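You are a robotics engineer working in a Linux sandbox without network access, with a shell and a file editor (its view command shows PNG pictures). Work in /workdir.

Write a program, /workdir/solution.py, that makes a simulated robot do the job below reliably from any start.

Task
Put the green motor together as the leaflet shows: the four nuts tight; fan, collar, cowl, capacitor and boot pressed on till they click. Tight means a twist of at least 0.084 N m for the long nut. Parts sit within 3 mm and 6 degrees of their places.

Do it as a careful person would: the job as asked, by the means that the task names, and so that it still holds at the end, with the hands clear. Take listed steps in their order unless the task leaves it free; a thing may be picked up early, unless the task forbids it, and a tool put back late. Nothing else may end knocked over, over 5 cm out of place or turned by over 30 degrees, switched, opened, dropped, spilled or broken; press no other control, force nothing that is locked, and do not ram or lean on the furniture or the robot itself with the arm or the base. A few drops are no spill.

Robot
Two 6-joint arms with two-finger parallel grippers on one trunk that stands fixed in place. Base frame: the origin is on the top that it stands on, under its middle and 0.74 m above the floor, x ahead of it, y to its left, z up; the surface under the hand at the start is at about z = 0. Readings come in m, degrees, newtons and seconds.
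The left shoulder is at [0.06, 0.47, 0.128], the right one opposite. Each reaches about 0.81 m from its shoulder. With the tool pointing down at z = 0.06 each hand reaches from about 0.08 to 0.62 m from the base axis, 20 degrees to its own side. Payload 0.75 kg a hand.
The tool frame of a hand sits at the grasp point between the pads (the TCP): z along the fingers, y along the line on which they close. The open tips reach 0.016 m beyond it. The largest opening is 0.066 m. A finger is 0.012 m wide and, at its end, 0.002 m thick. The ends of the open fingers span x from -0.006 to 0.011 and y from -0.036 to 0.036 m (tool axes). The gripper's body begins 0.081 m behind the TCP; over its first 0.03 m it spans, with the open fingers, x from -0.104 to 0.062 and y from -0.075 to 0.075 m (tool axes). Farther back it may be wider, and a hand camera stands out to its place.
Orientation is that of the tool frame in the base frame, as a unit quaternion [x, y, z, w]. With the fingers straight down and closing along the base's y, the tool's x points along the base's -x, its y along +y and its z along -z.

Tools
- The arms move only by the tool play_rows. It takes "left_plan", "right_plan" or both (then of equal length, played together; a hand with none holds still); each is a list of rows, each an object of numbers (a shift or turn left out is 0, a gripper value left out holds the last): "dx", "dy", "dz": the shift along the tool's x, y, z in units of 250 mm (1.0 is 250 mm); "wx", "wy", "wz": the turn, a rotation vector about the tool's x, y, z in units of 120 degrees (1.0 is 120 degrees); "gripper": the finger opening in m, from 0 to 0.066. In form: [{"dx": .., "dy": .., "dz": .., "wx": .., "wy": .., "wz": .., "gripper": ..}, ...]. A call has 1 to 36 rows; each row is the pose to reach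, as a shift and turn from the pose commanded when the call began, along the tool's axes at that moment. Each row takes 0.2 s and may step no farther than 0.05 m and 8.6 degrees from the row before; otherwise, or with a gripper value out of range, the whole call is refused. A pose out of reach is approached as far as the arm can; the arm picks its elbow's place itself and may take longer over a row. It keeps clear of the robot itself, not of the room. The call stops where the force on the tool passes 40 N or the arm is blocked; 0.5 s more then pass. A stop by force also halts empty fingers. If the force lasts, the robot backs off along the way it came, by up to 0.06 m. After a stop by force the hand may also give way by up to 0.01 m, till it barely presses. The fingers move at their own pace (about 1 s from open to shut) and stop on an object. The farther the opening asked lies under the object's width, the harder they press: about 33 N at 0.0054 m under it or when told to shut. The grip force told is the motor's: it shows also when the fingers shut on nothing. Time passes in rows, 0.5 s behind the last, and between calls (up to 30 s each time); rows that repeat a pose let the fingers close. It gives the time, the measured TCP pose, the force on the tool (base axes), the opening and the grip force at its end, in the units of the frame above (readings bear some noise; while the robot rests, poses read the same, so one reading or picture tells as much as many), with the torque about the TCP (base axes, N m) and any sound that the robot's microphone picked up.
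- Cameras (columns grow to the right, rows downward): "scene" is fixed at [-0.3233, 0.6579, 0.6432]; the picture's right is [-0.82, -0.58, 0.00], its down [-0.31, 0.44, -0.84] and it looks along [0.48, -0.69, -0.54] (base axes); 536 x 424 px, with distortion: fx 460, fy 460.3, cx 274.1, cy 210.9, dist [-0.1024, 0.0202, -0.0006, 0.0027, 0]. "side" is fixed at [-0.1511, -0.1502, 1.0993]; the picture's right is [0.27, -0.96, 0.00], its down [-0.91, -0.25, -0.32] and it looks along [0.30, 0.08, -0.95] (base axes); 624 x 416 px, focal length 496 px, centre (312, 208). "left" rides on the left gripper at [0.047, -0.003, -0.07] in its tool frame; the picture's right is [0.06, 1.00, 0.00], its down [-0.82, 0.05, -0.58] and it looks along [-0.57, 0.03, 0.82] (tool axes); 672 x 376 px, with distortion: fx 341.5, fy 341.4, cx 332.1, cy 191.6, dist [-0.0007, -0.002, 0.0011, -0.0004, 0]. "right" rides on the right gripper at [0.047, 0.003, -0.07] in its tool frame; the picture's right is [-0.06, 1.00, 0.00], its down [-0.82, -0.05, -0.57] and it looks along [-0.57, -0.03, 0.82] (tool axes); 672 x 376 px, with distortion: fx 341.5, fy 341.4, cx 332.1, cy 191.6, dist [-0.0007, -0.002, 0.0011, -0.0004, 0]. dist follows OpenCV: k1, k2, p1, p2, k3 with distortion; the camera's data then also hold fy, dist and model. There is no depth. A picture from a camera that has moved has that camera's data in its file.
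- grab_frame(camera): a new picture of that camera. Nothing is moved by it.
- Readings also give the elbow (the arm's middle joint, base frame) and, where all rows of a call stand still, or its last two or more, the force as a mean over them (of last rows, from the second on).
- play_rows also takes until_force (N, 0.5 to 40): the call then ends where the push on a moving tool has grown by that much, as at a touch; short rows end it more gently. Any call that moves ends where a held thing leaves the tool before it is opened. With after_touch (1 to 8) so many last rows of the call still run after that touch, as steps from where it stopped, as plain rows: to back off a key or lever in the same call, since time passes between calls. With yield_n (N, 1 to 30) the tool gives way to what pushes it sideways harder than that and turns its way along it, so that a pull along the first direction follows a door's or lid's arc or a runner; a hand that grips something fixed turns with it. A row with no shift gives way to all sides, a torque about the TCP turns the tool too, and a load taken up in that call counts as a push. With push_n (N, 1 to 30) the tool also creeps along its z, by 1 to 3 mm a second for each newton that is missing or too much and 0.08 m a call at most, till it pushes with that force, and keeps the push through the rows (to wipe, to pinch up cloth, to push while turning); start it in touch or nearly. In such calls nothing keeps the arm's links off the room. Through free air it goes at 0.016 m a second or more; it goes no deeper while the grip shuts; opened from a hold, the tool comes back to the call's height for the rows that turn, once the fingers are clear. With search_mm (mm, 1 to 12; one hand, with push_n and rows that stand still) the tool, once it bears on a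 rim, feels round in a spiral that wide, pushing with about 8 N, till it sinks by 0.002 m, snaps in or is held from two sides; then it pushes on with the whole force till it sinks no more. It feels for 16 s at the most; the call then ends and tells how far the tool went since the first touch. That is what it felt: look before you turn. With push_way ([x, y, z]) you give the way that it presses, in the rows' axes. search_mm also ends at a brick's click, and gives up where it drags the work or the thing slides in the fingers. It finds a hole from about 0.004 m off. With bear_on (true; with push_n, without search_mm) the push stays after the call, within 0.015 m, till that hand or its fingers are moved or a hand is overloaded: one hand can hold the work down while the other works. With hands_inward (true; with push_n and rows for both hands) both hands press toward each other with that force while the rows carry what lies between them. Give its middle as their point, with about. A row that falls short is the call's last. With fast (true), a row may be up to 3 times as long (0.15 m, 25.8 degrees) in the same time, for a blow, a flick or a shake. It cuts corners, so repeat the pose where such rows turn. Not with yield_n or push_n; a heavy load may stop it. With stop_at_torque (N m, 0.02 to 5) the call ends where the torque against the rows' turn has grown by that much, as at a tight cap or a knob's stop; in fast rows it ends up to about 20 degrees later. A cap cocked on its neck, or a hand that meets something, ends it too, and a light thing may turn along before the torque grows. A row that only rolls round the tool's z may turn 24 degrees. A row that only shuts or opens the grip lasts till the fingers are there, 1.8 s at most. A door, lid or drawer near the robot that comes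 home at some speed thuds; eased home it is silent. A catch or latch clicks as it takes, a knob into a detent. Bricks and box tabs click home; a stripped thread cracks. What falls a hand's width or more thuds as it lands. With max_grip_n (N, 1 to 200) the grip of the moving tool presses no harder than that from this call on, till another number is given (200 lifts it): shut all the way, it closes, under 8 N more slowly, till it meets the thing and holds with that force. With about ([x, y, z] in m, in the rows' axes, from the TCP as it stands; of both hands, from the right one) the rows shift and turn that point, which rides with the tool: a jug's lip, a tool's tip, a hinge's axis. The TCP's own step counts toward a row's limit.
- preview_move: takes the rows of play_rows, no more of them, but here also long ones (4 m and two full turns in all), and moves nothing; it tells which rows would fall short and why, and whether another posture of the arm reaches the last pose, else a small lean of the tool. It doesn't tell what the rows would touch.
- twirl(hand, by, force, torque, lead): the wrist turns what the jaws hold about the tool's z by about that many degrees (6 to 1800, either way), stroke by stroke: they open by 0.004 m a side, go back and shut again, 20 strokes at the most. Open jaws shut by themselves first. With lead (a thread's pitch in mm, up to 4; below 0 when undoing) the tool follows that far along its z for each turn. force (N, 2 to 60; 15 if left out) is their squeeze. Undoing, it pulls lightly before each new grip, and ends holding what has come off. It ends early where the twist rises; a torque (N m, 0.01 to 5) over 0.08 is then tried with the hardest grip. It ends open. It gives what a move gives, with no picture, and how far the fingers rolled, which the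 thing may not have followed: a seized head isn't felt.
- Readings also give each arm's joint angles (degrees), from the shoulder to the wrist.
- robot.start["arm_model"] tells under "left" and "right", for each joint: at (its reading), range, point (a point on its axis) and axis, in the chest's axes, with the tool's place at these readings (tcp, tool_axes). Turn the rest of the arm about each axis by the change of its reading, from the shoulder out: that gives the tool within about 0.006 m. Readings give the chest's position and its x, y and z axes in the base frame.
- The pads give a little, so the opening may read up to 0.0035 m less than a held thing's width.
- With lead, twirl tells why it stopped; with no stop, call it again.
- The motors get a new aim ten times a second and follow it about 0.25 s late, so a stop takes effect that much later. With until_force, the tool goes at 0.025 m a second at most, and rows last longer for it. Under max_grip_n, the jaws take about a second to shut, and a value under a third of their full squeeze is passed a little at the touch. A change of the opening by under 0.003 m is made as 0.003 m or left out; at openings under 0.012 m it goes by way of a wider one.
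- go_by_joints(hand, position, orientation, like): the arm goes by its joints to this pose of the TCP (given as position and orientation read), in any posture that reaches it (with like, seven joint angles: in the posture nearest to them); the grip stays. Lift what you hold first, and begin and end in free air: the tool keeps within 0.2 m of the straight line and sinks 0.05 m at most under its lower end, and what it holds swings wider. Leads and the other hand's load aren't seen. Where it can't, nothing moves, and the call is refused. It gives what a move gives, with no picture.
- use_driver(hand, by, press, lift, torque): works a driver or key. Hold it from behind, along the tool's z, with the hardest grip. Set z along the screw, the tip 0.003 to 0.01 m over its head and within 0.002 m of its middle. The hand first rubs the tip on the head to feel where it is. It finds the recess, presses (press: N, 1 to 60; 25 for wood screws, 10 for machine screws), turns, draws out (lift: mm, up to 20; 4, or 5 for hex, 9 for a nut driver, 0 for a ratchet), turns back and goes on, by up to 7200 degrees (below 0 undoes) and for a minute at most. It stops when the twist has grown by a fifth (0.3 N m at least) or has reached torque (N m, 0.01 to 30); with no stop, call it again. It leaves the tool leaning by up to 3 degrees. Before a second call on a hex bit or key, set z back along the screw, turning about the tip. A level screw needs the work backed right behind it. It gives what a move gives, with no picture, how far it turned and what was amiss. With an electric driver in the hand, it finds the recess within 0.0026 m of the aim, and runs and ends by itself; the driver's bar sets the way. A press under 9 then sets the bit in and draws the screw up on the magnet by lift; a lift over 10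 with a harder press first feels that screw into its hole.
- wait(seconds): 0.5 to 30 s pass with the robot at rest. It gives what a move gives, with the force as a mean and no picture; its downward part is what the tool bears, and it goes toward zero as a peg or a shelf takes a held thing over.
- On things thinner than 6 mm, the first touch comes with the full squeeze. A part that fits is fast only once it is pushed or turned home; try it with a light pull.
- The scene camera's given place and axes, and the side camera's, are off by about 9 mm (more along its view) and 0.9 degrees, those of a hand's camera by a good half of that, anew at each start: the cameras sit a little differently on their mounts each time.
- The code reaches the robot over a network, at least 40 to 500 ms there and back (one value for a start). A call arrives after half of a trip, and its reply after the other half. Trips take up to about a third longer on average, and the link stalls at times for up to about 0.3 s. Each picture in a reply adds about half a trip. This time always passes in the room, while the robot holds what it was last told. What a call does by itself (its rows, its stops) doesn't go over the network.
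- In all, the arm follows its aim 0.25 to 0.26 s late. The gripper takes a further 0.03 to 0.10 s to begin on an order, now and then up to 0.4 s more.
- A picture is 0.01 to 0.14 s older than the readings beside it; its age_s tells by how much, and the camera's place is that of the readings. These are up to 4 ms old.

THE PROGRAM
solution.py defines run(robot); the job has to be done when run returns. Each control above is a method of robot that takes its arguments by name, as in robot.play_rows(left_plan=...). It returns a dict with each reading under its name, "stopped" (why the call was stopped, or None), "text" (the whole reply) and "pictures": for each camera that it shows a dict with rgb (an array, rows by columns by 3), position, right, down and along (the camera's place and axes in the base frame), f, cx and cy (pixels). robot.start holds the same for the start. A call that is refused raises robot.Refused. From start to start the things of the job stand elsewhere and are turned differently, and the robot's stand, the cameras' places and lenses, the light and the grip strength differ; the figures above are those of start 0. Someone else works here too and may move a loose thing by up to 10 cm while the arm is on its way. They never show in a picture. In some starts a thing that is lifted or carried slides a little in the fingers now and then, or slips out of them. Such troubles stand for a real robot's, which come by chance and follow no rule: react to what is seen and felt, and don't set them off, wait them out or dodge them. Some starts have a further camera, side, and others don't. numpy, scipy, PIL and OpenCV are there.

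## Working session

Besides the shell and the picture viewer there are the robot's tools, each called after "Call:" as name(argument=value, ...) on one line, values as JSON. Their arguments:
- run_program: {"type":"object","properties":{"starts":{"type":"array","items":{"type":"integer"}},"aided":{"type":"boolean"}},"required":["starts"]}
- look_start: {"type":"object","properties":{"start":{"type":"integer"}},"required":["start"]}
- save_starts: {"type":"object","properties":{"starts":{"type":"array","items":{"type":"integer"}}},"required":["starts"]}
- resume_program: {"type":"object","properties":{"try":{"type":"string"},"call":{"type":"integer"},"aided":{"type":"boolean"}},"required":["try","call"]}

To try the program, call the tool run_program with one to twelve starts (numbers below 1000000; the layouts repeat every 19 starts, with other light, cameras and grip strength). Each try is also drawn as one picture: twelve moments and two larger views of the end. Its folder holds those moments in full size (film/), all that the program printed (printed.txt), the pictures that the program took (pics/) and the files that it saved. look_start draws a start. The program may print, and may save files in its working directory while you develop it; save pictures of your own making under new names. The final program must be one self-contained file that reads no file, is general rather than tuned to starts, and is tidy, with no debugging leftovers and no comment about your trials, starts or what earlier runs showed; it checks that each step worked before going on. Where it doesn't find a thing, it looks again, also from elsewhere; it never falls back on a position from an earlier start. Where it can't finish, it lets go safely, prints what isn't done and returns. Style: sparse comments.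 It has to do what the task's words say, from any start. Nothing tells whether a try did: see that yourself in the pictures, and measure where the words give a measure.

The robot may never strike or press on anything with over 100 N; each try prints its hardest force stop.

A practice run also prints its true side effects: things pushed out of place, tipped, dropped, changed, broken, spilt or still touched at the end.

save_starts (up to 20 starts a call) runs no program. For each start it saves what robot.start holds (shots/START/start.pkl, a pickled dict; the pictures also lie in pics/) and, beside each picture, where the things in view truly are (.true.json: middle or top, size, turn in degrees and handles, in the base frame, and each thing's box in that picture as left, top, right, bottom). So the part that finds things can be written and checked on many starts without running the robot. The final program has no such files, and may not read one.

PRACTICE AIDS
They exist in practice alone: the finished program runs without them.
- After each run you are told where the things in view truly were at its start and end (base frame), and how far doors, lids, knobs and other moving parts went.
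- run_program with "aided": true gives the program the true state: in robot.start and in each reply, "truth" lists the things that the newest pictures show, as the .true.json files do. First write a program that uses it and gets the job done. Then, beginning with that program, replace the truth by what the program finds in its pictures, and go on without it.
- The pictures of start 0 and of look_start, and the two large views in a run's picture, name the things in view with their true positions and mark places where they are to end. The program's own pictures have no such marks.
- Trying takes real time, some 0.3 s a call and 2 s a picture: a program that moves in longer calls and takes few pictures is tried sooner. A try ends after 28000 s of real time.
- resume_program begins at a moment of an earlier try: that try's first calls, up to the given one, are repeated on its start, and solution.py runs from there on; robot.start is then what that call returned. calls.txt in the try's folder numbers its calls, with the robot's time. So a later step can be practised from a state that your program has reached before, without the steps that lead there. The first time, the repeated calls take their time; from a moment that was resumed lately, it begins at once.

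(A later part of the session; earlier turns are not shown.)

```bash
cd /workdir; cat src/f_arm.py src/g_scene.py
```

```text
# ---------------------------------------------------------------- moving

PLAY = np.array([0.27, 0.3, 0.5, 0.2, 0.22, 0.27])
PLAY_UNDER_LOAD = np.array([0, 0.04, 0, 0, 0, 0])
SAG = np.array([0, 0.15, 0.12, 0.4, 0.4, 0])
SAG_AT_REST = np.array([0, -0.3, 0, 0, 0, 0])
SCATTER = 0.1
OPEN = 66.0
LEAST_ELBOW = 27.0


class Arm(Linkage):
    """Drives an arm to true poses, allowing for the sag and the friction of its joints."""

    def __init__(self, robot, side, estimate):
        super().__init__(side, robot.start, estimate)
        self.robot = robot
        self.command = None
        self.way = np.ones(6)
        self.bias = {-1: np.zeros(6), 1: np.zeros(6)}
        self.held = self.seen = None
        self.reply = robot.start

    @property
    def grip(self):
        """The pose of the held part in the tool's frame."""
        return self.mount @ self.seen

    def take(self, reply):
        self.reply = reply
        self.read(reply)
        return reply

    def lag(self, q, way):
        moments = self.chain.moments(q, self.load)
        return (SAG_AT_REST + SAG * moments - way * (PLAY + PLAY_UNDER_LOAD * np.abs(moments))
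                + (1 + way) / 2 * self.bias[1] + (1 - way) / 2 * self.bias[-1])

    def reach(self, tool):
        """The joints for a pose, or None if they would be out of range."""
        q = self.chain.joints(tool)
        return q if (np.abs(q - LIMITS.mean(1)) < np.ptp(LIMITS, axis=1) / 2 - 6).all() and q[2] > LEAST_ELBOW else None

    def sync(self):
        """Gives the arm a known command near where it stands."""
        q = self.q - self.lag(self.q, np.zeros(6))
        q[2] = max(q[2], 16)
        tool = self.chain.tool(q)
        try:
            self.take(self.robot.go_by_joints(hand=self.side, position=(tool[:3, 3] / 1000).tolist(),
                                              orientation=Rotation.from_matrix(tool[:3, :3]).as_quat().tolist()))
            self.command = q
        except self.robot.Refused:
            self.command = self.q - self.lag(self.q, np.zeros(6))

    def rows(self, commands, grip=None):
        start, rows = self.chain.tool(self.command), []
        for q in commands:
            step = step_between(start, self.chain.tool(q)) / np.repeat([250, 120], 3)
            rows.append(dict(zip(("dx", "dy", "dz", "wx", "wy", "wz"), map(float, step))))
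            if grip is not None:
                rows[-1]["gripper"] = float(np.clip(grip, 0, OPEN)) / 1000
        return rows

    def send(self, commands, grip=None, **options):
        """Plays joint commands; tells whether the arm went through all of them."""
        for first in range(0, len(commands), 36):
            batch = commands[first:first + 36]
            reply = self.take(self.robot.play_rows(**{self.side + "_plan": self.rows(batch, grip)}, **options))
            self.command = batch[-1].copy()
            if reply["stopped"] or any("out of reach" in key for key in reply):
                note("stopped", self.side, reply["stopped"], [reply[k] for k in reply if "out of reach" in k])  # dev
                self.command = self.q.copy()
                return False
        return True

    def follow(self, path, grip=None, free=True, **options):
        """Goes through true joint angles. In free air it learns how far the joints trail."""
        here, commands, moved = self.q.copy(), [], np.zeros(6, bool)
        command = here - self.lag(here, np.zeros(6)) if free else self.command
        for joints in path:
            goal = joints - self.deviation(joints - self.errors[:6])
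            going = np.abs(goal - here) > 0.04
            self.way = np.where(going, np.sign(goal - here), self.way)
            command = np.where(going, goal - self.lag(goal, self.way), command)
            command[2] = max(command[2], 14)
            here, moved = np.where(going, goal, here), moved | going
            commands.append(command)
        done = self.send(commands, grip, **options)
        if done and free:
            error = np.clip(self.q - here, -0.6, 0.6) * moved
            for way in (-1, 1):
                self.bias[way] += error * np.where(self.way == way, 0.35, 0.1)
        return done

    def line(self, goal, step=8.0, start=None):
        """Joints along a straight line to a pose."""
        start = self.tool if start is None else start
        move = step_between(start, goal)
        count = int(max(norm(move[:3]) / step, norm(move[3:]) / 5)) + 1
        return [self.chain.joints(nudged(start, move * k / count)) for k in range(1, count + 1)]

    def glide(self, goal, step=8.0, **options):
        return self.follow(self.line(goal, step), **options)

    def point_slopes(self, point):
        """Shift of a point that rides with the tool, and the tool's turn, for one degree of each joint."""
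        slopes = self.chain.jacobian(self.joints)
        slopes[:3] += np.radians(np.cross(slopes[3:].T, self.tool[:3, :3] @ point)).T
        return slopes

    def settle(self, goal, point, within, gap=0.0, tries=8):
        """Corrects till a point that rides with the tool lies at its goal, or where a plunge of gap leads there.

        Each joint that moves stops a little at random, so as few are used as will do.
        within holds the tolerances across, upward, in lean and in turn.
        """
        for attempt in range(tries + 1):
            slopes, tool = self.point_slopes(point), self.tool
            miss = np.r_[carry(goal, point) - carry(tool, point), turn_of(goal[:3, :3] @ tool[:3, :3].T)]
            weigh = np.eye(6)
            if gap:
                weigh[[0, 1, 3, 4], 2] = -slopes[[0, 1, 3, 4], 1] / slopes[2, 1]
                miss += gap * slopes[:, 1] / slopes[2, 1]
            note("settle", attempt, weigh @ miss)  # dev
            weigh /= np.repeat(within, (2, 1, 2, 1))[:, None]
            slopes, miss = weigh @ slopes, weigh @ miss
            if max(norm(miss[:2]), abs(miss[2]), norm(miss[3:5]), abs(miss[5])) < 1:
                return True
            options = []
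            for use in map(np.array, list(itertools.product((0, 1), repeat=6))[1:]):
                change = np.linalg.solve((slopes * use).T @ (slopes * use) + 0.05 * np.eye(6), use * (slopes.T @ miss))
                options.append((((SCATTER * slopes * use) ** 2).sum() + ((slopes @ change - miss) ** 2).sum(), tuple(change)))
            if attempt < tries:
                self.follow([self.joints + min(options)[1]])
        return False

    def plunge(self, point, depth):
        """Lowers a point by the shoulder alone, which keeps its aim."""
        self.command = self.q - self.lag(self.q, np.zeros(6))
        change = np.eye(6)[1] * depth / -self.point_slopes(point)[2, 1]
        return self.follow([self.joints + change * share for share in np.linspace(0, 1, int(depth / 2) + 2)[1:]], free=False)

    def wiggle(self, radius):
        """Circles the hand by its wrist while the rest of the arm keeps pressing."""
        middle = self.command.copy()
        swing = [np.r_[0, 0, 0, around(radius, angle)[:2], 0] for angle in range(0, 420, 30)]
        return self.send([middle + step for step in swing] + [middle])

    def open_to(self, width):
        self.send([self.command], grip=width)

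    def picture(self):
        view = View(self.robot.grab_frame(camera=self.side)["pictures"][self.side])
        view.arm, view.q, view.fits = self, self.q, {}
        self.aim(view)
        return view

    def aim(self, view):
        view.camera = self.camera
        view.screens = [(fingers(round(self.width)), inverse(self.mount))]
        if self.held:
            view.screens.append((self.held.kind.solids, self.seen))

    def feel(self, view, doubt=1.0):
        """Fits the held part in a picture; tells whether it was found."""
        kind, tips = self.held.kind, transfer(inverse(self.grip) @ pose((PAD, 0, TIP)))
        for scale in (doubt, 4 * doubt):
            spread = tips @ variances(0.7 * scale, 0.4, 0.6 * scale, 0.5, 1.2 * scale, 1.0 * scale) @ tips.T
            fit = locate(view, kind, self.seen, spread, view.screens[:1])
            note("feel", kind.name, scale, fit.score, fit.paint, step_between(self.grip, self.mount @ fit.place))  # dev
            note_fit(view, self.held, fit)  # dev
            if fit.score > 0.6:
                self.seen = fit.place
                self.aim(view)
                return True
        return False

    def paced(self, path, speed=28.0):
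        """Picks rows along a fine path so that the arm starts and stops gently."""
        tools = [self.chain.tool(q) for q in path]
        steps = [step_between(a, b) for a, b in zip(tools, tools[1:])]
        gone = np.r_[0, np.cumsum([max(norm(s[:3]) / speed, norm(s[3:]) / 6.5, 1e-6) for s in steps])]
        count = int(gone[-1]) + 3
        rate = np.minimum(np.minimum(np.arange(1, count + 1), np.arange(count, 0, -1)) / 3, 1)
        marks = np.cumsum(rate) / rate.sum() * gone[-1]
        return list(np.array([np.interp(marks, gone, column) for column in np.array(path).T]).T)


class Room:
    """What the hands must keep clear of, as points with a margin each."""
    FIXED = np.vstack([cloud(MAST, 10)] + [cloud(PEDESTAL, 14) + (60, y, 0) for y in (-470, 470)])

    def __init__(self, world, skip=()):
        things = [t for t in world.present() if t not in skip]
        groups = [(self.FIXED, 4.0)] + [(carry(t.pose, t.kind.cloud), 15.0 if t.kind is LEAFLET else 0.0) for t in things]
        self.points = np.vstack([points for points, _ in groups])
        self.margins = np.concatenate([np.full(len(points), margin) for points, margin in groups])

    def clearance(self, tool, width, load=None, most=30.0):
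        """The least gap round the hand; load is the kind and the in-hand pose of what it carries."""
        local = carry(inverse(tool), self.points)
        near = (np.abs(local - (-20, 0, -50)) < (135, 125, 220)).all(1)
        local, margins, gap = local[near], self.margins[near], most
        for block in fingers(round(width)) + BODY:
            close = ((local > block.corners.min(0) - most - 15) & (local < block.corners.max(0) + most + 15)).all(1)
            if close.any():
                gap = min(gap, (block.distance(local[close]) - margins[close]).min())
        gap = min(gap, 3 * carry(tool, np.vstack([block.corners for block in BODY]))[:, 2].min())
        if load and len(local):
            kind, grip = load
            own = carry(inverse(grip), local)
            outside = np.maximum(norm(own[:, :2], axis=1) - kind.radius, np.abs(own[:, 2] - kind.height / 2) - kind.height / 2)
            gap = min(gap, (outside - margins).min())
        return gap

    def route(self, arm, goal, width):
        """Stretches of joint angles that lead to a pose without touching anything, or None."""
        load = arm.held and (arm.held.kind, arm.grip)
        ends = [arm.tool, goal]
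        slack = [self.clearance(tool, width, load) for tool in ends]

        def bottom(tool):
            return carry(tool, carry(arm.grip, arm.held.kind.cloud) if load else [(0, 0, TIP)])[:, 2].min()

        floor = min(20.0, *(bottom(end) - 4 for end in ends))

        def safe(path, margin):
            for i in np.argsort(np.arange(len(path)) * 0.618 % 1):
                tool = arm.chain.tool(path[i])
                need = min(margin, *(gap - 1.5 + margin / 120 * norm((tool - end)[:3, 3]) for gap, end in zip(slack, ends)))
                if path[i][2] < 13 or bottom(tool) < floor or self.clearance(tool, width, load, margin + 1) < need:
                    return False
            return True

        @lru_cache(None)
        def leg(end, level, inward, margin):
            """The way between an end and a raised pose nearer to the shoulder, if it is free."""
            way = unit((arm.chain.shoulder - ends[end][:3, 3]) * [1, 1, 0])
            if norm((arm.chain.shoulder - ends[end][:3, 3])[:2]) - inward < 120 * bool(inward):
                return None
            top = shifted(ends[end], max(level - ends[end][2, 3], 0) * UP + inward * way)
            while arm.chain.joints(top)[2] < LEAST_ELBOW - 2:
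                top = shifted(top, 5 * way)
            path = [arm.chain.joints(ends[end])] + arm.line(top, 10, ends[end])
            return path if safe(path, margin) else None

        levels = min(end[2, 3] for end in ends) + np.array([0, 30, 60, 90, 120, 150, 190, 230, 270])
        options = itertools.product(levels[levels < 380], *[(0, 70, 140, 210)] * 2, (18, 10, 5))
        for level, a, b, margin in sorted(options, key=lambda o: o[0] + 0.6 * (o[1] + o[2]) - 40 * o[3]):
            out, back = leg(0, level, a, margin), leg(1, level, b, margin)
            if out and back:
                across = list(np.linspace(out[-1], back[-1], int(np.abs(back[-1] - out[-1]).max() / 1.5) + 2))
                if safe(across, margin):
                    note("route", level, a, b, margin, slack)  # dev
                    return [path for path in (out, across, back[::-1]) if np.abs(path[-1] - path[0]).max() > 0.3]
        return None


# ---------------------------------------------------------------- looking about

PARTS = {SHIELD: 1, COWL: 1, FAN: 1, BOOT: 1, CAPACITOR: 1, BEARING: 1, SLINGER: 1, SEAL: 1, COLLAR: 1, SPACER: 1, NUT: 4}


def pointing(yaw, tilt):
    """Tool axes with the camera's view along yaw and the fingers tilted that way."""
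    return rz(yaw) @ ry(-tilt) @ DOWN


class Bench:
    """Both arms and what they know of the bench."""

    def __init__(self, robot):
        self.robot = robot
        self.world = World()
        self.arms = [Arm(robot, side, self.world.filter) for side in SIDES]
        self.left, self.right = self.arms
        self.housing = self.cup = None
        self.lens = {}

    def outward(self, arm, point):
        return heading(point[:2] - arm.chain.shoulder[:2])

    def station(self, arm, bearing, radius, level, tilt=0.0, roll=0.0):
        """A pose by its bearing from the shoulder, counted from straight ahead toward the other arm."""
        yaw = bearing * arm.chain.sign
        return pose(arm.chain.shoulder * [1, 1, 0] + around(radius, yaw, level), pointing(yaw + roll, tilt))

    def park(self, arm):
        home = self.station(arm, 35, 230, 280)
        if norm((arm.tool - home)[:3, 3]) > 30:
            self.travel(arm, home)

    def travel(self, arm, goal, grip=None, skip=()):
        """Takes a hand to a pose round whatever is in the way."""
        other = self.arms[arm is self.left]
        if norm((other.tool - goal)[:3, 3]) < 380 and not other.held:
            self.park(other)
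        stretches = Room(self.world, skip).route(arm, goal, max(arm.width, grip or 0))
        if stretches is None:
            raise Trouble("no free way for the %s hand" % arm.side)
        rows = [row for stretch in stretches for row in arm.paced(stretch, 20 if arm.load > 0.3 else 28)]
        if not arm.follow(rows or [arm.chain.joints(goal)], grip):
            arm.sync()
            raise Trouble("the %s hand was stopped on its way" % arm.side)

    def look(self, arm, discover=True):
        view = arm.picture()
        view.gripped = arm.held and arm.feel(view)
        self.study(view, discover)
        return view

    def study(self, view, discover=True):
        """Brings everything that a picture shows up to date."""
        world = self.world
        view.clutter = world.shapes(view, world.present())
        distance = lambda thing: norm(thing.middle - view.camera[:3, 3])
        for thing in sorted(world.present(), key=lambda t: distance(t) / t.kind.size):
            kind, middle = thing.kind, carry(inverse(view.camera), thing.middle)
            size = kind.size * view.focal[0] / distance(thing)
            if kind is LEAFLET or thing in view.fits or middle[2] < 20 or size < 9 or not view.inside(view.project(middle), -size):
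                continue
            fit = world.match(view, thing)
            good = fit.count > 20 and (fit.share > 0.25 or fit.count > 50) and fit.score > 0.55
            if good and (thing.state != "loose" or fit.paint > 0.25) and world.accept(view, thing, fit):
                view.fits[thing], thing.missed = fit, False
            elif thing.state == "loose" and fit.share > 0.8 and size > 13:
                thing.missed = True
            note_fit(view, thing, fit)  # dev
        if discover:
            self.find_more(view)
        note_view(self, view)  # dev

    @contextmanager
    def recall(self, view):
        """Puts an earlier picture where the arm is now known to have stood."""
        arm, now = view.arm, view.arm.q
        arm.stand(view.q)
        arm.aim(view)
        yield view
        arm.stand(now)

    def find_more(self, view):
        world = self.world
        if not world.of(BLOCK):
            for fit in world.discover(view, BLOCK)[:1]:
                block = world.add(BLOCK, upright(view.camera @ fit.place), "fixed")
                world.accept(view, block, fit)
                world.add(ROTOR, shifted(block.pose, 8 * UP), spread=variances(2, 2, 0.3, 1, 1, 0.1))
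        for kind, count in PARTS.items():
            if sum(not t.missed for t in world.of(kind)) < count:
                for fit in world.discover(view, kind):
                    self.enter(view, kind, fit)

    def enter(self, view, kind, fit):
        """Books a fit as a part that was missed or not yet known."""
        world, place = self.world, upright(view.camera @ fit.place)
        taken = Room(world, [t for t in world.things if t.missed]).points
        if norm(taken[taken[:, 2] < 20, :2] - place[:2, 3], axis=1).min() < 0.6 * kind.width / 2 + 2:
            return
        gap = lambda thing: norm((thing.pose - place)[:2, 3])
        thing = min((t for t in world.of(kind) if t.missed), key=gap, default=None)
        if not (thing and gap(thing) < 20) and len(world.of(kind)) < PARTS[kind]:
            thing = world.add(kind, place)
        elif thing:
            thing.pose, thing.state, thing.missed = place, "loose", False
            world.filter.reset(thing, STANDING)
        else:
            return
        note("found", kind.name, place[:2, 3], round(fit.score, 2), round(fit.paint, 2))  # dev
        if world.accept(view, thing, fit):
            view.fits[thing] = fit

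    def calibrate(self, arm):
        """Learns the errors of an arm from its fingers and from views of the housing."""
        world, views, mounted = self.world, [], 0
        for bearing, radius, level in ((77, 300, 270), (60, 300, 290), (92, 300, 290), (75, 220, 330), (75, 370, 290)):
            self.travel(arm, self.station(arm, bearing, radius, level, 5), OPEN)
            view = self.lens[arm.side] = arm.picture()
            if not mounted:
                arm.mount = inverse(arm.chain.tool(arm.q)) @ view.told
                mounted += world.calibrate_mount(view)
                arm.aim(view)
            fit = next((f for f in world.discover(view, HOUSING) if f.score > 0.66), None) if not self.housing else None
            if fit:
                self.housing = world.add(HOUSING, upright(view.camera @ fit.place), "fixed",
                                         variances(30, 30, 0.1, 0.05, 0.05, 10))
            elif self.housing:
                fit = max((world.match(view, self.housing, variances([spread] * 3, [spread / 10] * 3))
                           for spread in (0, 3, 8)), key=lambda f: f.score)
            note("first look", arm.side, mounted, fit and fit.score)  # dev
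            if mounted and fit and fit.score > 0.66 and world.accept(view, self.housing, fit):
                break
        else:
            raise Trouble("the housing was not found")
        centre = self.housing.pose[:3, 3]
        yaw = self.outward(arm, centre)
        for back, level, roll, tilt in ((75, 225, 0, 0), (45, 215, 45, 10), (45, 215, -45, 10), (125, 220, 0, 20)):
            self.travel(arm, pose(centre - around(back, yaw + roll) + level * UP, pointing(yaw + roll, tilt)))
            views.append(self.look(arm, discover=False))
        return views

    def find_cup(self, views):
        spots = [self.housing.pose @ pose(around(CUP_RADIUS, angle)) for angle in range(0, 360, 90)]
        merits = np.zeros(4)
        for view in views:
            for i, spot in enumerate(spots):
                place = inverse(view.camera) @ spot
                fit = locate(view, CUP, place, variances(0.7, 0.7, 0.7, 0.3, 0.3, 0.3), self.world.in_front(view, CUP, place))
                merits[i] += fit.count * (fit.score - 0.5)
        note("cup", merits)  # dev
        if merits.max() < 10:
            raise Trouble("the capacitor's cup was not found")
        self.cup = self.world.add(CUP, spots[merits.argmax()], "fixed")
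        self.world.filter.reset(self.cup, variances(0.4, 0.4, 0.3, 0.05, 0.05, 0.05), self.housing)

    def find_leaflet(self, views):
        """Places the leaflet where its border has paper inside and something darker outside."""
        share = np.linspace(-1, 1, 9)
        border = np.array([(210 * s, 0) for s in share[1:-1]] * 2 + [(210 * w, 130 + 110 * s) for w in (-1, 1) for s in share])
        inward = np.array([(0, 1)] * 14 + [(1, 0)] * 9 + [(-1, 0)] * 9)
        board = np.array([UP * 0 + (0, 1, 0), unit((135, 0, 265))])

        def merit(poses, depth):
            total = np.zeros(len(poses))
            for view in views:
                light, free = view.tones[2] * (view.tones[1] < 0.3), np.float32(~view.cover(view.screens, 4))
                values = []
                for way in (1, -1):
                    own = (border + way * depth * inward) @ board
                    flat = (own[:, 0] + 1j * own[:, 1]) * np.exp(1j * np.radians(poses[:, 2:])) + poses[:, :1] + 1j * poses[:, 1:2]
                    seen = carry(inverse(view.camera), np.dstack([flat.real, flat.imag, own[:, 2] + 0 * flat.real]))
                    pixels = np.where(seen[..., 2:] > 30, view.project(seen), -9).astype(np.float32)
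                    values.append([cv2.remap(np.float32(layer), pixels, None, cv2.INTER_NEAREST)
                                   for layer in (ramp(light, 1.1, 1.3), free)])
                (inner, a), (outer, b) = values
                total += ((inner - outer) * a * b).sum(1)
            return total

        poses = np.mgrid[220:520:10.0, -220:221:12.0, -24:25:4.0].reshape(3, -1).T
        best = poses[merit(poses, 11).argmax()]
        poses = best + np.mgrid[-16:17:2.0, -18:19:3.0, -5:5.1:1.0].reshape(3, -1).T
        merits = merit(poses, 4)
        x, y, yaw = poses[merits.argmax()]
        note("leaflet", x, y, yaw, merits.max())  # dev
        if merits.max() > 10:
            self.world.add(LEAFLET, pose((x, y, 0), rz(yaw)), "fixed")

    def survey(self):
        for arm in self.arms:
            arm.sync()
        for arm in self.arms:
            home = arm.chain.joints(self.station(arm, 35, 230, 280))
            arm.follow(arm.paced(np.linspace(arm.joints, home, 30)), OPEN)
        views = []
        for arm in (self.right, self.left):
            views += self.calibrate(arm)
            self.park(arm)
        for view in views:
            view.camera = view.arm.chain.tool(view.q + view.arm.deviation(view.q)) @ view.arm.mount
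        self.find_cup(views)
        self.find_leaflet(views)
        for view in views:
            with self.recall(view):
                self.study(view)
        self.seek([ROTOR, *PARTS], views)

    def lacking(self, kind):
        return sum(not t.missed for t in self.world.of(kind)) < PARTS.get(kind, 1)

    def coverage(self, view, spots):
        """How well a picture would show a small thing at each of these spots."""
        seen = carry(inverse(view.camera), spots)
        pixels = view.project(seen)
        shown = view.inside(pixels, 20) & (seen[:, 2] > 50)
        mask = view.cover(view.screens + self.world.shapes(view, [t for t in self.world.present() if t.kind.height > 20]), 12)
        shown[shown] = ~mask[tuple(pixels[shown].astype(int).T[::-1])]
        return shown * ramp(norm(seen, axis=1), 460, 300) * ramp((view.camera[2, 3]) / norm(seen, axis=1), 0.55, 0.8)

    def seek(self, kinds, views=(), most=16):
        """Looks at what has been seen least of the bench till all things of these kinds are found."""
        spots = np.mgrid[-110:390:12.0, -420:421:12.0, 8:9].reshape(3, -1).T
        unseen = np.where(cKDTree(Room.FIXED).query(spots)[0] > 15, 1.0, 0.0)
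        for view in views:
            unseen *= 1 - 0.85 * self.coverage(view, spots)
        for _ in range(most):
            wanted = [kind for kind in kinds if self.lacking(kind)]
            if not wanted:
                return True
            likely = np.ones(len(spots))
            for thing in self.world.things:
                if thing.kind in wanted and thing.missed:
                    likely += 20 * np.exp(-(norm(spots - thing.pose[:3, 3], axis=1) / 110) ** 4)
            options, room = [], Room(self.world)
            for arm in [arm for arm in self.arms if not arm.held]:
                view = copy.copy(self.lens[arm.side])
                view.screens = [(fingers(OPEN), inverse(arm.mount))]
                for bearing, radius, roll in itertools.product(range(25, 120, 15), range(140, 540, 65), (-60, 0, 60)):
                    tool = self.station(arm, bearing, radius, 215, -10, roll)
                    if arm.reach(tool) is not None and norm(tool - arm.tool) > 15 and room.clearance(tool, OPEN) > 22:
                        view.camera = tool @ arm.mount
                        gain = (likely * unseen * self.coverage(view, spots)).sum()
                        options.append((gain / (1 + norm((tool - arm.tool)[:3, 3]) / 900), arm, tool))
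            _, arm, tool = max(options, key=lambda option: option[0])
            note("seek", [k.name for k in wanted], arm.side, tool[:3, 3], _)  # dev
            self.travel(arm, tool, OPEN)
            unseen *= 1 - 0.85 * self.coverage(self.look(arm), spots)
        return False


def upright(place, level=0.0):
    return pose((*place[:2, 3], level), rz(heading(place[:, 0])))
```

```bash
cd /workdir; cat src/h_hand.py src/i_job.py src/z_dev.py dev/x1.py; ps aux | grep fake | head
```

```text
# ---------------------------------------------------------------- taking and putting down

TILTS = (0, 10, 20, -10, 30, -20, 40)
HOVER = 45.0


def backed(tool, by):
    return shifted(tool, -by * tool[:3, 2])


def opening(kind):
    return min(kind.width + 16, OPEN)


class Hands(Bench):
    """Picks parts up and sets them down."""

    def effort(self, arm, tools, room, width, bound=np.inf):
        """How awkward it is to pass through these poses; infinite if it cannot be done."""
        joints = [arm.reach(tool) for tool in tools]
        if any(q is None for q in joints):
            return np.inf
        cost = max(abs(q[5]) / 110 + abs(q[3]) / 40 + max(0, 50 - q[2]) / 12 + max(0, q[2] - 140) / 12 for q in joints)
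        if cost >= bound:
            return np.inf
        gap = min(room.clearance(tool, width, most=14) for tool in tools)
        return cost + (14 - gap) / 3 if gap > 2 else np.inf

    def grasp(self, arm, kind, place, tilt, room):
        """The effort and the tool's pose of the best grasp with this tilt."""
        best, flats = (np.inf, None), heading(place[:, 0]) + 30
        for yaw in flats + np.arange(0, 360, 60) if kind is NUT else range(0, 360, 15):
            axes = pointing(yaw, tilt)
            tips = carry(place, (kind.tips + 5.2 * abs(np.sin(np.radians(tilt))) * (kind.height < 20)) * UP)
            tool = pose(tips - axes @ (kind.pad, 0, TIP), axes)
            cost = self.effort(arm, (tool, backed(tool, HOVER), shifted(tool, 35 * UP)), room, opening(kind), best[0])
            if cost < best[0]:
                best = cost, tool
        return best

    def delivery(self, arm, kind, grip, stations, room, period):
        """The effort and the part's turn with which it best passes through these poses."""
        best = np.inf, None
        for yaw in range(0, 360, period or 15):
            tools = [place @ pose(axes=rz(yaw)) @ inverse(grip) for place in stations]
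            cost = self.effort(arm, tools, room, kind.width + 10, best[0])
            if cost < best[0]:
                best = cost, yaw
        return best

    def choose(self, thing, place, stations, arms, tilts, period=0):
        """The effort, arm and grasp that best take a thing from a place to its stations."""
        room, best = Room(self.world, [thing]), (np.inf, None, None)
        for tilt, arm in itertools.product(tilts, arms):
            cost = abs(tilt - thing.kind.tilt) / 12
            if cost < best[0]:
                taking, tool = self.grasp(arm, thing.kind, place, tilt, room)
                if cost + taking < best[0]:
                    cost += taking + self.delivery(arm, thing.kind, inverse(tool) @ place, stations, room, period)[0]
                    if cost < best[0]:
                        best = cost, arm, tool
        return best

    def free_spots(self, thing):
        """Upright poses on the bench with room round them, the roomiest first."""
        points = Room(self.world, [thing]).points[:, :2]
        spots = np.mgrid[-105:331:15.0, -360:361:15.0].reshape(2, -1).T
        gaps = np.minimum(cKDTree(points).query(spots)[0] - thing.kind.radius, 60)
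        return [(gap, pose((*spot, 0))) for gap, spot in sorted(zip(gaps, spots.tolist()), reverse=True) if gap > 18]

    def take(self, arm, thing, tool):
        """Picks a thing up with the grasp that was planned for it."""
        kind, hold = thing.kind, inverse(thing.pose) @ tool
        planned = thing.pose[:3, 3].copy()

        def goal():
            level = upright(thing.pose, thing.pose[2, 3])
            return level @ hold if kind is NUT else pose(level[:3, 3] + tool[:3, 3] - planned, tool[:3, :3])

        self.travel(arm, backed(tool, HOVER), opening(kind))
        for gap in (14 + kind.height - kind.tips if kind.height < 30 else 20, 0):
            view = self.look(arm)
            if thing not in view.fits or norm(thing.pose[:3, 3] - planned) > 12:
                thing.missed = thing not in view.fits
                raise Trouble("the %s was not where it had been" % kind.name)
            if Room(self.world, [thing]).clearance(goal(), opening(kind)) < 0.5:
                raise Trouble("something is in the way of the %s" % kind.name)
            arm.glide(backed(goal(), gap), 5.0)
        within = (1.0 if kind is NUT else 1.4, 0.9 if kind.height < 20 else 2.0, 1.5, 3.0)
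        arm.settle(goal(), (PAD, 0, TIP), within)
        self.look(arm, discover=False)
        arm.settle(goal(), (PAD, 0, TIP), 1.2 * np.array(within))
        grip = inverse(arm.tool) @ thing.pose
        arm.open_to(0)
        note("closed", kind.name, arm.width, arm.reply[arm.side + "_finger_force"], grip[:3, 3])  # dev
        if not kind.width - 4.5 < arm.width < kind.width + 1.5:
            arm.open_to(opening(kind))
            thing.missed = True
            raise Trouble("the fingers missed the %s" % kind.name)
        grip[1, 3] -= carry(grip, kind.tips * UP)[1]
        arm.held, arm.seen, thing.state = thing, inverse(arm.mount) @ grip, "held"
        arm.load = kind.mass
        if not arm.glide(shifted(arm.tool, 35 * UP), 6.0, free=False):
            raise Trouble("the %s could not be lifted" % kind.name)
        if not self.look(arm).gripped:
            raise Trouble("the %s is not in the fingers as it should be" % kind.name)

    def let_go(self, arm, place, state, parent=None):
        thing = arm.held
        arm.open_to(thing.kind.width + 10)
        arm.held, arm.load = None, 0.0
        thing.pose, thing.state, thing.missed = place, state, False
        self.world.filter.reset(thing, variances(0.4, 0.4, 1.0, 0.5, 0.5, 1.0) if parent else variances(2, 2, 0.1, 0.1, 0.1, 8), parent)

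    def set_down(self, arm, spot):
        """Stands the held part on the bench."""
        thing = arm.held
        yaw = self.delivery(arm, thing.kind, arm.grip, [shifted(spot, h * UP) for h in (0, 30)], Room(self.world), 0)[1]
        if yaw is None:
            raise Trouble("the %s cannot be set down" % thing.kind.name)
        tool = spot @ pose(axes=rz(yaw)) @ inverse(arm.grip)
        self.travel(arm, shifted(tool, 30 * UP))
        self.look(arm)
        tool = spot @ pose(axes=rz(yaw)) @ inverse(arm.grip)
        arm.glide(shifted(tool, 4 * UP), 6.0)
        arm.glide(shifted(tool, -1 * UP), 2.0, free=False)
        self.let_go(arm, upright(arm.tool @ arm.grip), "loose")
        arm.glide(shifted(arm.tool, 35 * UP))
        self.look(arm)

    def relay(self, thing, stations, tilts):
        """Moves a thing to where an arm can take it to its stations."""
        best = (np.inf,)
        spots = [spot for spot in self.free_spots(thing) if abs(spot[1][1, 3]) < 170]
        for gap, spot in spots[:40:2] + spots[40::6]:
            cost = (60 - gap) / 20
            if cost < best[0]:
                cost += self.choose(thing, spot, stations, self.arms, tilts)[0]
            if cost < best[0]:
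                first, arm, tool = self.choose(thing, thing.pose, [shifted(spot, h * UP) for h in (0, 30)], self.arms, TILTS)
                best = min(best, (cost + first, arm, tool, spot), key=lambda option: option[0])
            if best[0] < 5:
                break
        if best[0] == np.inf:
            raise Trouble("the %s is out of reach" % thing.kind.name)
        note("relay", best[0], best[1].side, best[3][:2, 3])  # dev
        self.take(best[1], thing, best[2])
        self.set_down(best[1], best[3])


# ---------------------------------------------------------------- the job

class Step:
    """One part's way in. home and gates are heights of its foot; at each gate it has to pass a rim."""

    def __init__(self, kind, guide, home, gates, press=False, covers=(), angle=0):
        self.kind, self.guide, self.home, self.gates = kind, guide, home, gates
        self.press, self.covers, self.angle = press, covers, angle
        self.thing, self.done = None, False


def steps():
    return [Step(ROTOR, "housing", ROTOR_HOME, (66.0,)),
            Step(SLINGER, "shaft", 105.5, (SHAFT_TOP,)),
            Step(BEARING, "shaft", 113.5, (SHAFT_TOP,)),
            Step(SHIELD, "shaft", RIM_TOP, (SHAFT_TOP - 18.2, STUD_TOP), covers=(SLINGER, BEARING)),
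            *(Step(NUT, "stud", 114.3, (STUD_TOP,), angle=angle) for angle in (45, 225, 135, 315)),
            Step(SEAL, "shaft", 129.5, (SHAFT_TOP,)),
            Step(SPACER, "shaft", 137.5, (SHAFT_TOP,)),
            Step(FAN, "shaft", 145.5, (SHAFT_TOP,), press=True),
            Step(COLLAR, "shaft", 167.5, (SHAFT_TOP,), press=True),
            Step(COWL, "housing", 113.9, (152.0, 119.3), press=True, covers=(ROTOR, SEAL, SPACER, FAN, COLLAR)),
            Step(CAPACITOR, "cup", CUP_FLOOR, (CUP_TOP,), press=True),
            Step(BOOT, "capacitor", 96.0, (CUP_FLOOR + 56,), press=True)]


class Job(Hands):
    def __init__(self, robot):
        super().__init__(robot)
        self.steps = steps()

    def base(self, step):
        """The thing that guides a step's part."""
        guides = {"shaft": self.world.of(ROTOR), "cup": [self.cup], "capacitor": self.world.of(CAPACITOR)}
        return guides.get(step.guide, [self.housing])[0]

    def station_of(self, step, level):
        """The part's pose when its foot is at this level on its way in."""
        base = self.housing if step.kind is SHIELD and level < STUD_TOP + 10 else self.base(step)
        foot = {ROTOR: ROTOR_HOME, CAPACITOR: CUP_FLOOR}.get(base.kind, 0.0)
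        offset = around(STUD_RADIUS if step.guide == "stud" else 0, step.angle, level - foot)
        return pose(carry(base.pose, offset), self.housing.pose[:3, :3])

    def above(self, step):
        return {ROTOR: STUD_TOP + 10, SHIELD: SHAFT_TOP + 10, COWL: SHAFT_TOP + 10}.get(step.kind, step.gates[0] + 16)

    def stations(self, step):
        return [self.station_of(step, level) for level in (step.home, step.gates[0], self.above(step))]

    def fetch(self, step):
        """Gets the step's part into a hand that can put it in."""
        kind, tilts = step.kind, (0,) if step.kind is NUT else TILTS
        period = 90 * (kind is SHIELD)
        if all(t.missed for t in self.world.of(kind, "loose")):
            self.seek([kind])
        things = [t for t in self.world.of(kind, "loose") if not t.missed]
        if not things:
            raise Trouble("the %s was not found" % kind.name)
        plans = [(*self.choose(t, t.pose, self.stations(step), self.arms, tilts, period), t) for t in things]
        cost, arm, tool, thing = min(plans, key=lambda plan: plan[0])
        if cost == np.inf:
            thing = min(things, key=lambda t: abs(t.pose[1, 3]))
            self.relay(thing, self.stations(step), tilts)
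            cost, arm, tool = self.choose(thing, thing.pose, self.stations(step), self.arms, tilts, period)
            if cost == np.inf:
                raise Trouble("the %s is out of reach" % kind.name)
        note("plan", kind.name, arm.side, cost, thing.pose[:3, 3], "tilt", 180 - lean_of(tool), arm.chain.joints(tool))  # dev
        self.take(arm, thing, tool)
        return arm

    def vantage(self, arm, step, tool):
        """A pose near this one from which the held part does not hide where it is to go."""
        room, level = Room(self.world), min(step.gates[0] + 30 * (step.kind is ROTOR), SHAFT_TOP)
        level = SHAFT_TOP if step.kind in (SHIELD, COWL) else level
        mouth = carry(self.station_of(step, level), around({"stud": 3, "cup": 17, "capacitor": 15}.get(step.guide, 5), range(0, 360, 30)))
        ahead, best = unit(-tool[:3, 0] * [1, 1, 0]), (-1, tool)
        for by in (0, 8, 14, 20, -20, -35, -50, -65, -80):
            moved = shifted(tool, by * ahead)
            seen = carry(inverse(moved @ arm.mount), mouth)
            shown = (~screened([(fingers(round(arm.width)), inverse(arm.mount)), (arm.held.kind.solids, arm.seen)], seen)
                     & (np.abs(seen[:, 1] / seen[:, 2]) < 0.5)).mean() - abs(by) / 250
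            if shown > best[0] and arm.reach(moved) is not None and room.clearance(moved, arm.width, (step.kind, arm.grip)) > 5:
                best = shown, moved
        return best[1]

    def insert(self, arm, step):
        kind = step.kind
        cost, yaw = self.delivery(arm, kind, arm.grip, self.stations(step), Room(self.world), 90 * (kind is SHIELD))
        if yaw is None:
            raise Trouble("the %s cannot be brought to its place" % kind.name)
        tool = lambda level: self.station_of(step, level) @ pose(axes=rz(yaw)) @ inverse(arm.grip)
        foot = lambda: carry(inverse(self.housing.pose) @ arm.tool, arm.grip[:3, 3])[2]
        note("deliver", cost, yaw, arm.chain.joints(tool(step.home)))  # dev
        self.travel(arm, self.vantage(arm, step, tool(self.above(step))))
        self.look(arm)
        arm.glide(tool(self.above(step)))
        for gate in step.gates:
            contact = carry(arm.grip, {ROTOR: 33, SHIELD: 18.2 * (gate > STUD_TOP)}.get(kind, 0) * UP)
            first = gate == step.gates[0]
            within = (0.5 if first and kind is not ROTOR else 0.9, 1.6, 1.2, 0.4 if kind is SHIELD else 5.0)
            arm.glide(tool(gate + 9), 6.0, free=first)
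            self.look(arm, discover=False)
            arm.glide(tool(gate + 4.5), 2.5, free=first)
            arm.settle(tool(gate), contact, within, 4.0)
            self.look(arm, discover=False)
            arm.settle(tool(gate), contact, 1.1 * np.array(within), 4.0)
            note_truth(kind)  # dev
            checkpoint(self, "gate " + kind.name)  # dev
            arm.plunge(contact, foot() - gate + 5)
            note("gate", gate, "foot", foot(), "off", carry(arm.tool, contact) - carry(tool(foot()), contact), arm.force)  # dev
            for radius in (0, 0.55, 0.85, 1.15):
                if foot() > gate - 2.5 and kind is not NUT:
                    arm.wiggle(radius) if radius else arm.plunge(contact, 7)
                    note("wiggled", foot(), carry(arm.tool, contact) - carry(tool(foot()), contact), arm.force)  # dev
            if foot() > gate - 2 and kind is not NUT and not step.press:
                self.look(arm, discover=False)
                raise Trouble("the %s does not go in" % kind.name)
        if kind is NUT:
            return self.screw(arm, step)
        if foot() > step.home + 8:
            arm.glide(tool(step.home + 5), 5.0, free=False)
            note("near", foot(), arm.force)  # dev
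        arm.glide(tool(step.home - 2), 2.0, free=False)
        note("seat", foot(), arm.force)  # dev
        self.look(arm, discover=False)
        note_truth(kind)  # dev
        if step.press:
            checkpoint(self, "press " + kind.name)  # dev
            down = (arm.chain.tool(arm.command)[:3, :3].T @ -UP).tolist()
            arm.send([arm.command] * 10, push_n=25, push_way=down)
            note("pressed", foot(), arm.force, arm.reply["text"][:300])  # dev
            self.look(arm, discover=False)
            note_truth(kind)  # dev
        step.thing = arm.held
        self.let_go(arm, self.station_of(step, step.home) @ pose(axes=rz(yaw)), "placed", self.base(step))
        self.withdraw(arm, step)

    def withdraw(self, arm, step):
        arm.glide(shifted(arm.tool, 25 * UP), 5.0, free=False)
        arm.sync()
        self.look(arm)
        note("placed", step.kind.name, step_between(self.housing.pose, step.thing.pose))  # dev
        note_truth(step.kind)  # dev
        for kind in step.covers:
            self.world.of(kind)[0].state = "covered"
        step.done = True

    def screw(self, arm, step):
        checkpoint(self, "screw")  # dev
        step.thing = arm.held
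        for _ in range(4):
            arm.take(self.robot.twirl(hand=arm.side, by=1800, torque=0.15, lead=1.0))
            note("twirl", arm.reply["text"][:400], carry(arm.tool, (0, 0, TIP)))  # dev
            arm.command = arm.q - arm.lag(arm.q, np.zeros(6))
            if arm.reply["stopped"]:
                break
        self.let_go(arm, self.station_of(step, step.home), "placed", self.housing)
        self.withdraw(arm, step)

    def work(self):
        if not self.cup:
            self.survey()
            note_world(self)  # dev
        for step in self.steps:
            if not step.done:
                checkpoint(self, step.kind.name)  # dev
                for attempt in range(3):
                    try:
                        arm = self.fetch(step)
                        break
                    except Trouble as trouble:
                        note("TROUBLE", trouble)  # dev
                        if attempt == 2 or any(arm.held for arm in self.arms):
                            raise
                self.insert(arm, step)
        for arm in self.arms:
            self.park(arm)


def run(robot):
    Job(robot).work()
import os, pickle, time, traceback, io
np.set_printoptions(precision=2, suppress=True, linewidth=220)
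DEV = dict(log=None, calls=0, clock=0.0, pic=0, truth=None, dir='.', draw=True)
def note(*a):
    if DEV['log'] is None: DEV['log'] = open(DEV['dir'] + '/log.txt', 'w', buffering=1)
    print('[%d %.0fs]' % (DEV['calls'], DEV['clock']), *[round(float(x), 2) if isinstance(x, (float, np.floating)) else x for x in a], file=DEV['log'])
def note_fit(view, thing, fit):
    view.__dict__.setdefault('tried', []).append((thing, fit))
def note_view(bench, view):
    tried = view.__dict__.get('tried', [])
    note('view', view.number, view.arm.side, ' | '.join('%s %.2f/%.1f/%.1f%s' % (t.kind.name[-6:], f.score, f.share, f.paint, ' s%.0f' % f.surprise * int(f.surprise > 8) if t in view.fits and hasattr(f, 'surprise') else '' if t in view.fits else ' X%.0f' % getattr(f, 'surprise', 0)) for t, f in tried if f.count > 20 and (f.share > 0.25 or f.count > 50) and t.state != 'held'))
    if not DEV['draw']: return
    im = cv2.resize((255 * (view.rgb[:, :, ::-1] / 255.) ** 0.8).astype(np.uint8), None, fx=2, fy=2, interpolation=cv2.INTER_CUBIC)
    for f in {id(f): f for f in [f for _, f in tried] + list(view.fits.values())}.values():
        if f.count >= 10 and hasattr(f, 'hits') and len(f.hits) == len(f.points):
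            for p, h in zip(view.project(carry(f.place, f.points)), f.hits):
                cv2.circle(im, tuple(int(v) for v in ((p + 0.5) * 2 - 0.5) * 16), 14, (0, 255, 0) if h else (0, 0, 255), -1, cv2.LINE_AA, 4)
    os.makedirs(DEV['dir'] + '/o', exist_ok=True)
    cv2.imwrite(DEV['dir'] + '/o/%03d.jpg' % view.number, im[::-1, ::-1])
    view.tried = []
NAMES = {'rotor': 'cleaned rotor', 'bearing': 'bearing', 'fan': 'cooling fan', 'capacitor': 'motor capacitor'}
def note_truth(kind):
    for t in DEV['truth'] or []:
        if NAMES.get(kind.name, kind.name) in t['name'] and (kind is not NUT or t['centre'][2] > 0.05): note('  truth', t['name'], [round(1000 * c) for c in t['centre']], 'z', t['foot_top_z'], 'yaw', t['yaw'], 'tilt', t['tilt'], {k: v for k, v in t.items() if k not in ('name', 'centre', 'size', 'yaw', 'tilt', 'foot_top_z', 'box')} or '')
def note_world(bench):
    for t in bench.world.things:
        s = np.sqrt(np.abs(np.diag(bench.world.filter.spread)[t.span]))
        note('  thing', t.kind.name, t.state, 'MISSED' * int(t.missed), t.pose[:3, 3], 'yaw %.1f lean %.1f' % (heading(t.pose[:, 0]), lean_of(t.pose)), s[:3])
    for a in bench.arms: note('  arm', a.side, a.errors[:12], a.mount[:3, 3], a.bias[-1], a.bias[1])
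def _slim(self): return {k: v for k, v in self.__dict__.items() if k in ('rgb', 'size', 'focal', 'centre', 'lens')}
View.__getstate__ = _slim
class Saver(pickle.Pickler):
    def persistent_id(self, o):
        if isinstance(o, Kind): return o.name
        if isinstance(o, Recorder): return '#robot'
        if isinstance(o, type) and globals().get(o.__name__) is o and o.__module__ == Kind.__module__: return '@' + o.__name__
        if isinstance(o, dict) and 'pictures' in o: return '#reply'
class Loader(pickle.Unpickler):
    def persistent_load(self, k):
        if k == '#robot': return DEV['robot']
        if k == '#reply': return {}
        if k[0] == '@': return globals()[k[1:]]
        return next(v for v in globals().values() if isinstance(v, Kind) and v.name == k)
def checkpoint(bench, name):
    note('=====', name, 'cpu %.0f real %.0f' % (time.process_time(), time.time() - DEV['t0']))
    with open(DEV['dir'] + '/state_%s_%d.pkl' % (name.replace(' ', ''), DEV['calls']), 'wb') as f: Saver(f).dump(bench)
    if OPTS.get('stop') == name.replace(' ', ''): raise KeyboardInterrupt
class Recorder:
    def __init__(self, robot):
        self.r, self.Refused, self.start = robot, robot.Refused, robot.start
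        self.f = open(DEV['dir'] + '/rec.pkl', 'wb'); pickle.dump(robot.start, self.f)
    def __getattr__(self, name):
        def call(**kw):
            DEV['calls'] += 1
            try: d = getattr(self.r, name)(**kw)
            except self.Refused as e:
                note('REFUSED', name, e); pickle.dump((name, kw, e.args), self.f); raise
            pickle.dump((name, kw, d), self.f); self.f.flush()
            DEV['clock'] = d.get('clock', DEV['clock'])
            if name == 'grab_frame': DEV['truth'] = d.get('truth')
            odd = {k: v for k, v in d.items() if v and not k.startswith(('left_', 'right_', 'chest')) and 'allow a turn' not in k and k not in ('text', 'clock', 'truth', 'pictures', 'taken')}
            if odd: note('reply', name, odd)
            return d
        return call
_View_init = View.__init__
def _init(self, p): _View_init(self, p); self.number = DEV['calls']
View.__init__ = _init
_run = run
def run(robot):
    DEV['t0'] = time.time()
    DEV['robot'] = robot = Recorder(robot)
    try:
        if 'state' in OPTS:
            DEV['calls'] = int(OPTS['state'].split('_')[-1][:-4])
            bench = Loader(open('/workdir/runs/' + OPTS['state'], 'rb')).load()
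            globals().get('experiment', Job.work)(bench)
        else: _run(robot)
    except KeyboardInterrupt: note('stopped by option')
    except Exception:
        note(traceback.format_exc()); print(traceback.format_exc()[-600:])
    note('END cpu %.0f real %.0f' % (time.process_time(), time.time() - DEV['t0']))
def experiment(b):
    arm=b.left; step=next(s for s in b.steps if not s.done); R=b.robot
    foot = lambda: carry(inverse(b.housing.pose) @ arm.tool, arm.grip[:3, 3])[2]
    tq=lambda: (np.array(arm.reply['left_torque']), arm.q-arm.command, arm.force, arm.width)
    def see():
        v=arm.picture(); note_view(b,v); note_truth(NUT)
    contact=arm.grip[:3,3]; note('foot',foot(),contact)
    arm.plunge(contact, foot()-STUD_TOP+3); note('plunged',foot(),*tq()); see()
    for r in (0.55,0.85):
        arm.wiggle(r); note('wiggled',foot(),*tq()); see()
    base=arm.command.copy(); off=arm.q-base
    def rolls(a,b_): return [np.r_[base[:5],x] for x in np.linspace(a,b_,int(abs(b_-a)/23.9)+2)[1:]]
    note('q',arm.q)
    arm.send(rolls(base[5],-120)); note('stroke',foot(),*tq()); see()
    for k in range(22):
        if k==0: base[:5]=(arm.q-arm.lag(arm.q,np.zeros(6)))[:5]
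        arm.open_to(21); arm.send(rolls(-120,0)+[np.r_[base[:5],0]]); arm.open_to(0); w=arm.width
        ok=arm.send(rolls(0,-120),stop_at_torque=0.1); note('stroke',k,w,foot(),arm.q[5],*tq())
        if k%3==0 or not ok: see()
        if not ok: break
        base[1]+=0.04
    if not ok:
        for k in range(10):
            c=arm.command.copy(); c[5]-=3; arm.send([c]); note('tighten',arm.q[5],*tq())
            if abs(arm.reply['left_torque'][2])>0.3: break
        see()
    arm.open_to(21); note('open',*tq()); arm.glide(shifted(arm.tool,30*UP),free=False); arm.sync(); b.look(arm); note_truth(NUT)
    b.park(arm)
    for r in (130,160,190):
        for tilt in (0,-15,15):
            tools=[b.station(arm,75,r,22,tilt,roll) for roll in range(-165,166,15)]
            d=R.preview_move(left_plan=arm.rows([arm.chain.joints(b.station(arm,75,r,150,tilt,-165))]+[arm.chain.joints(t) for t in tools])); note('preview',r,tilt,d['text'])
agent     3194  0.0  0.0   4320  2644 ?        S    17:34   0:00 grep fake
```

```bash
cd /workdir; cat runs/011_start0/log.txt | cut -c1-260; ls runs/011_start0 runs/011_start0/pics runs/011_start0/o; cat runs/011_start0/calls.txt | tail -15 | cut -c1-200; tail -3 /tmp/fake6/log.txt | cut -c1-200
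```

```text
[172 0s] foot 129.88 [ 0.85  0.13 19.46]
[173 249s] plunged 128.26 [ 0.13  0.06 -0.04] [ 0.11  0.02  0.27 -0.14  0.41  0.13] [-2.2  4.1 17.2] 11.9
[174 249s] view 174 left 
[174 249s]   truth long nut [179, 18, 133] z [0.126, 0.14] yaw -120.0 tilt 1 
[175 252s] wiggled 127.75 [0.13 0.05 0.04] [-0.07  0.31 -0.1   0.26  0.33  0.03] [-0.9  1.4 19. ] 11.9
[176 252s] view 176 left 
[176 252s]   truth long nut [179, 17, 133] z [0.125, 0.14] yaw -120.0 tilt 4 
[177 256s] wiggled 127.09 [-0.06  0.1   0.03] [-0.14  0.53 -0.33  0.38  0.2   0.03] [-0.9  1.2 16.6] 11.9
[178 256s] view 178 left 
[178 256s]   truth long nut [180, 16, 133] z [0.124, 0.141] yaw -120.0 tilt 8 
[178 256s] q [ 76.03  24.03  71.9   -3.89  85.49 -13.8 ]
[179 258s] stroke 127.05 [0.08 0.05 0.14] [ 0.56  0.44 -0.18  0.48  0.33  1.  ] [-3.6  0.6 18.1] 12.2
[180 258s] view 180 left 
[180 258s]   truth long nut [174, 14, 133] z [0.124, 0.141] yaw 134.0 tilt 8 
[182 259s] REFUSED play_rows row 1 steps farther than a row can; nothing moved
[182 259s] Traceback (most recent call last):
  File "solution.py", line 1903, in run
    globals().get('experiment', Job.work)(bench)
    ~~~~~~~~~~~~~~~~~~~~~~~~~~~~~~~~~~~~~^^^^^^^
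  File "solution.py", line 1926, in experiment
    arm.open_to(21); arm.send(rolls(-120,0)+[np.r_[base[:5],0]]); arm.open_to(0); w=arm.width
                     ~~~~~~~~^^^^^^^^^^^^^^^^^^^^^^^^^^^^^^^^^^^
  File "solution.py", line 1048, in send
    reply = self.take(self.robot.play_rows(**{self.side + "_plan": self.rows(batch, grip)}, **options))
                      ~~~~~~~~~~~~~~~~~~~~^^^^^^^^^^^^^^^^^^^^^^^^^^^^^^^^^^^^^^^^^^^^^^^^^^^^^^^^^^^^
  File "solution.py", line 1882, in call
    try: d = getattr(self.r, name)(**kw)
             ~~~~~~~~~~~~~~~~~~~~~^^^^^^
           ~~~~~~~~~~~~^^
Refused: row 1 steps farther than a row can; nothing moved

[182 259s] END cpu 1 real 41
runs/011_start0:
calls.txt
film
film.png
log.txt
o
pics
printed.txt
rec.pkl
solution.py

runs/011_start0/o:
174.jpg
176.jpg
178.jpg
180.jpg

runs/011_start0/pics:
202_left.json
202_left.png
204_left.json
204_left.png
206_left.json
206_left.png
208_left.json
208_left.png
211_left.json
211_left.png
167 242.9 s grab_frame
168 244.3 s play_rows
169 245.7 s play_rows
170 245.8 s grab_frame
171 247.3 s play_rows
172 247.3 s grab_frame
173 248.8 s play_rows
174 248.8 s grab_frame
175 252.5 s play_rows
176 252.5 s grab_frame
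177 256.1 s play_rows
178 256.2 s grab_frame
179 257.8 s play_rows
180 257.9 s grab_frame
181 258.9 s play_rows
[20 33s] reply go_by_joints {'arm_model': {'left': {'at': [35.86, -12.22, 0.0, 84.65, 0.13, 108.55, 35.8], 'range': [[-175.0, 175.0], [-104.0, 70.0], [0.0, 0.0], [2.0, 178.0], [-175.0, 175.0], [-105.0
[20 33s] placed rotor [  0.   0.  14.   0.   0. -15.]
[20 33s] ===== slinger
```

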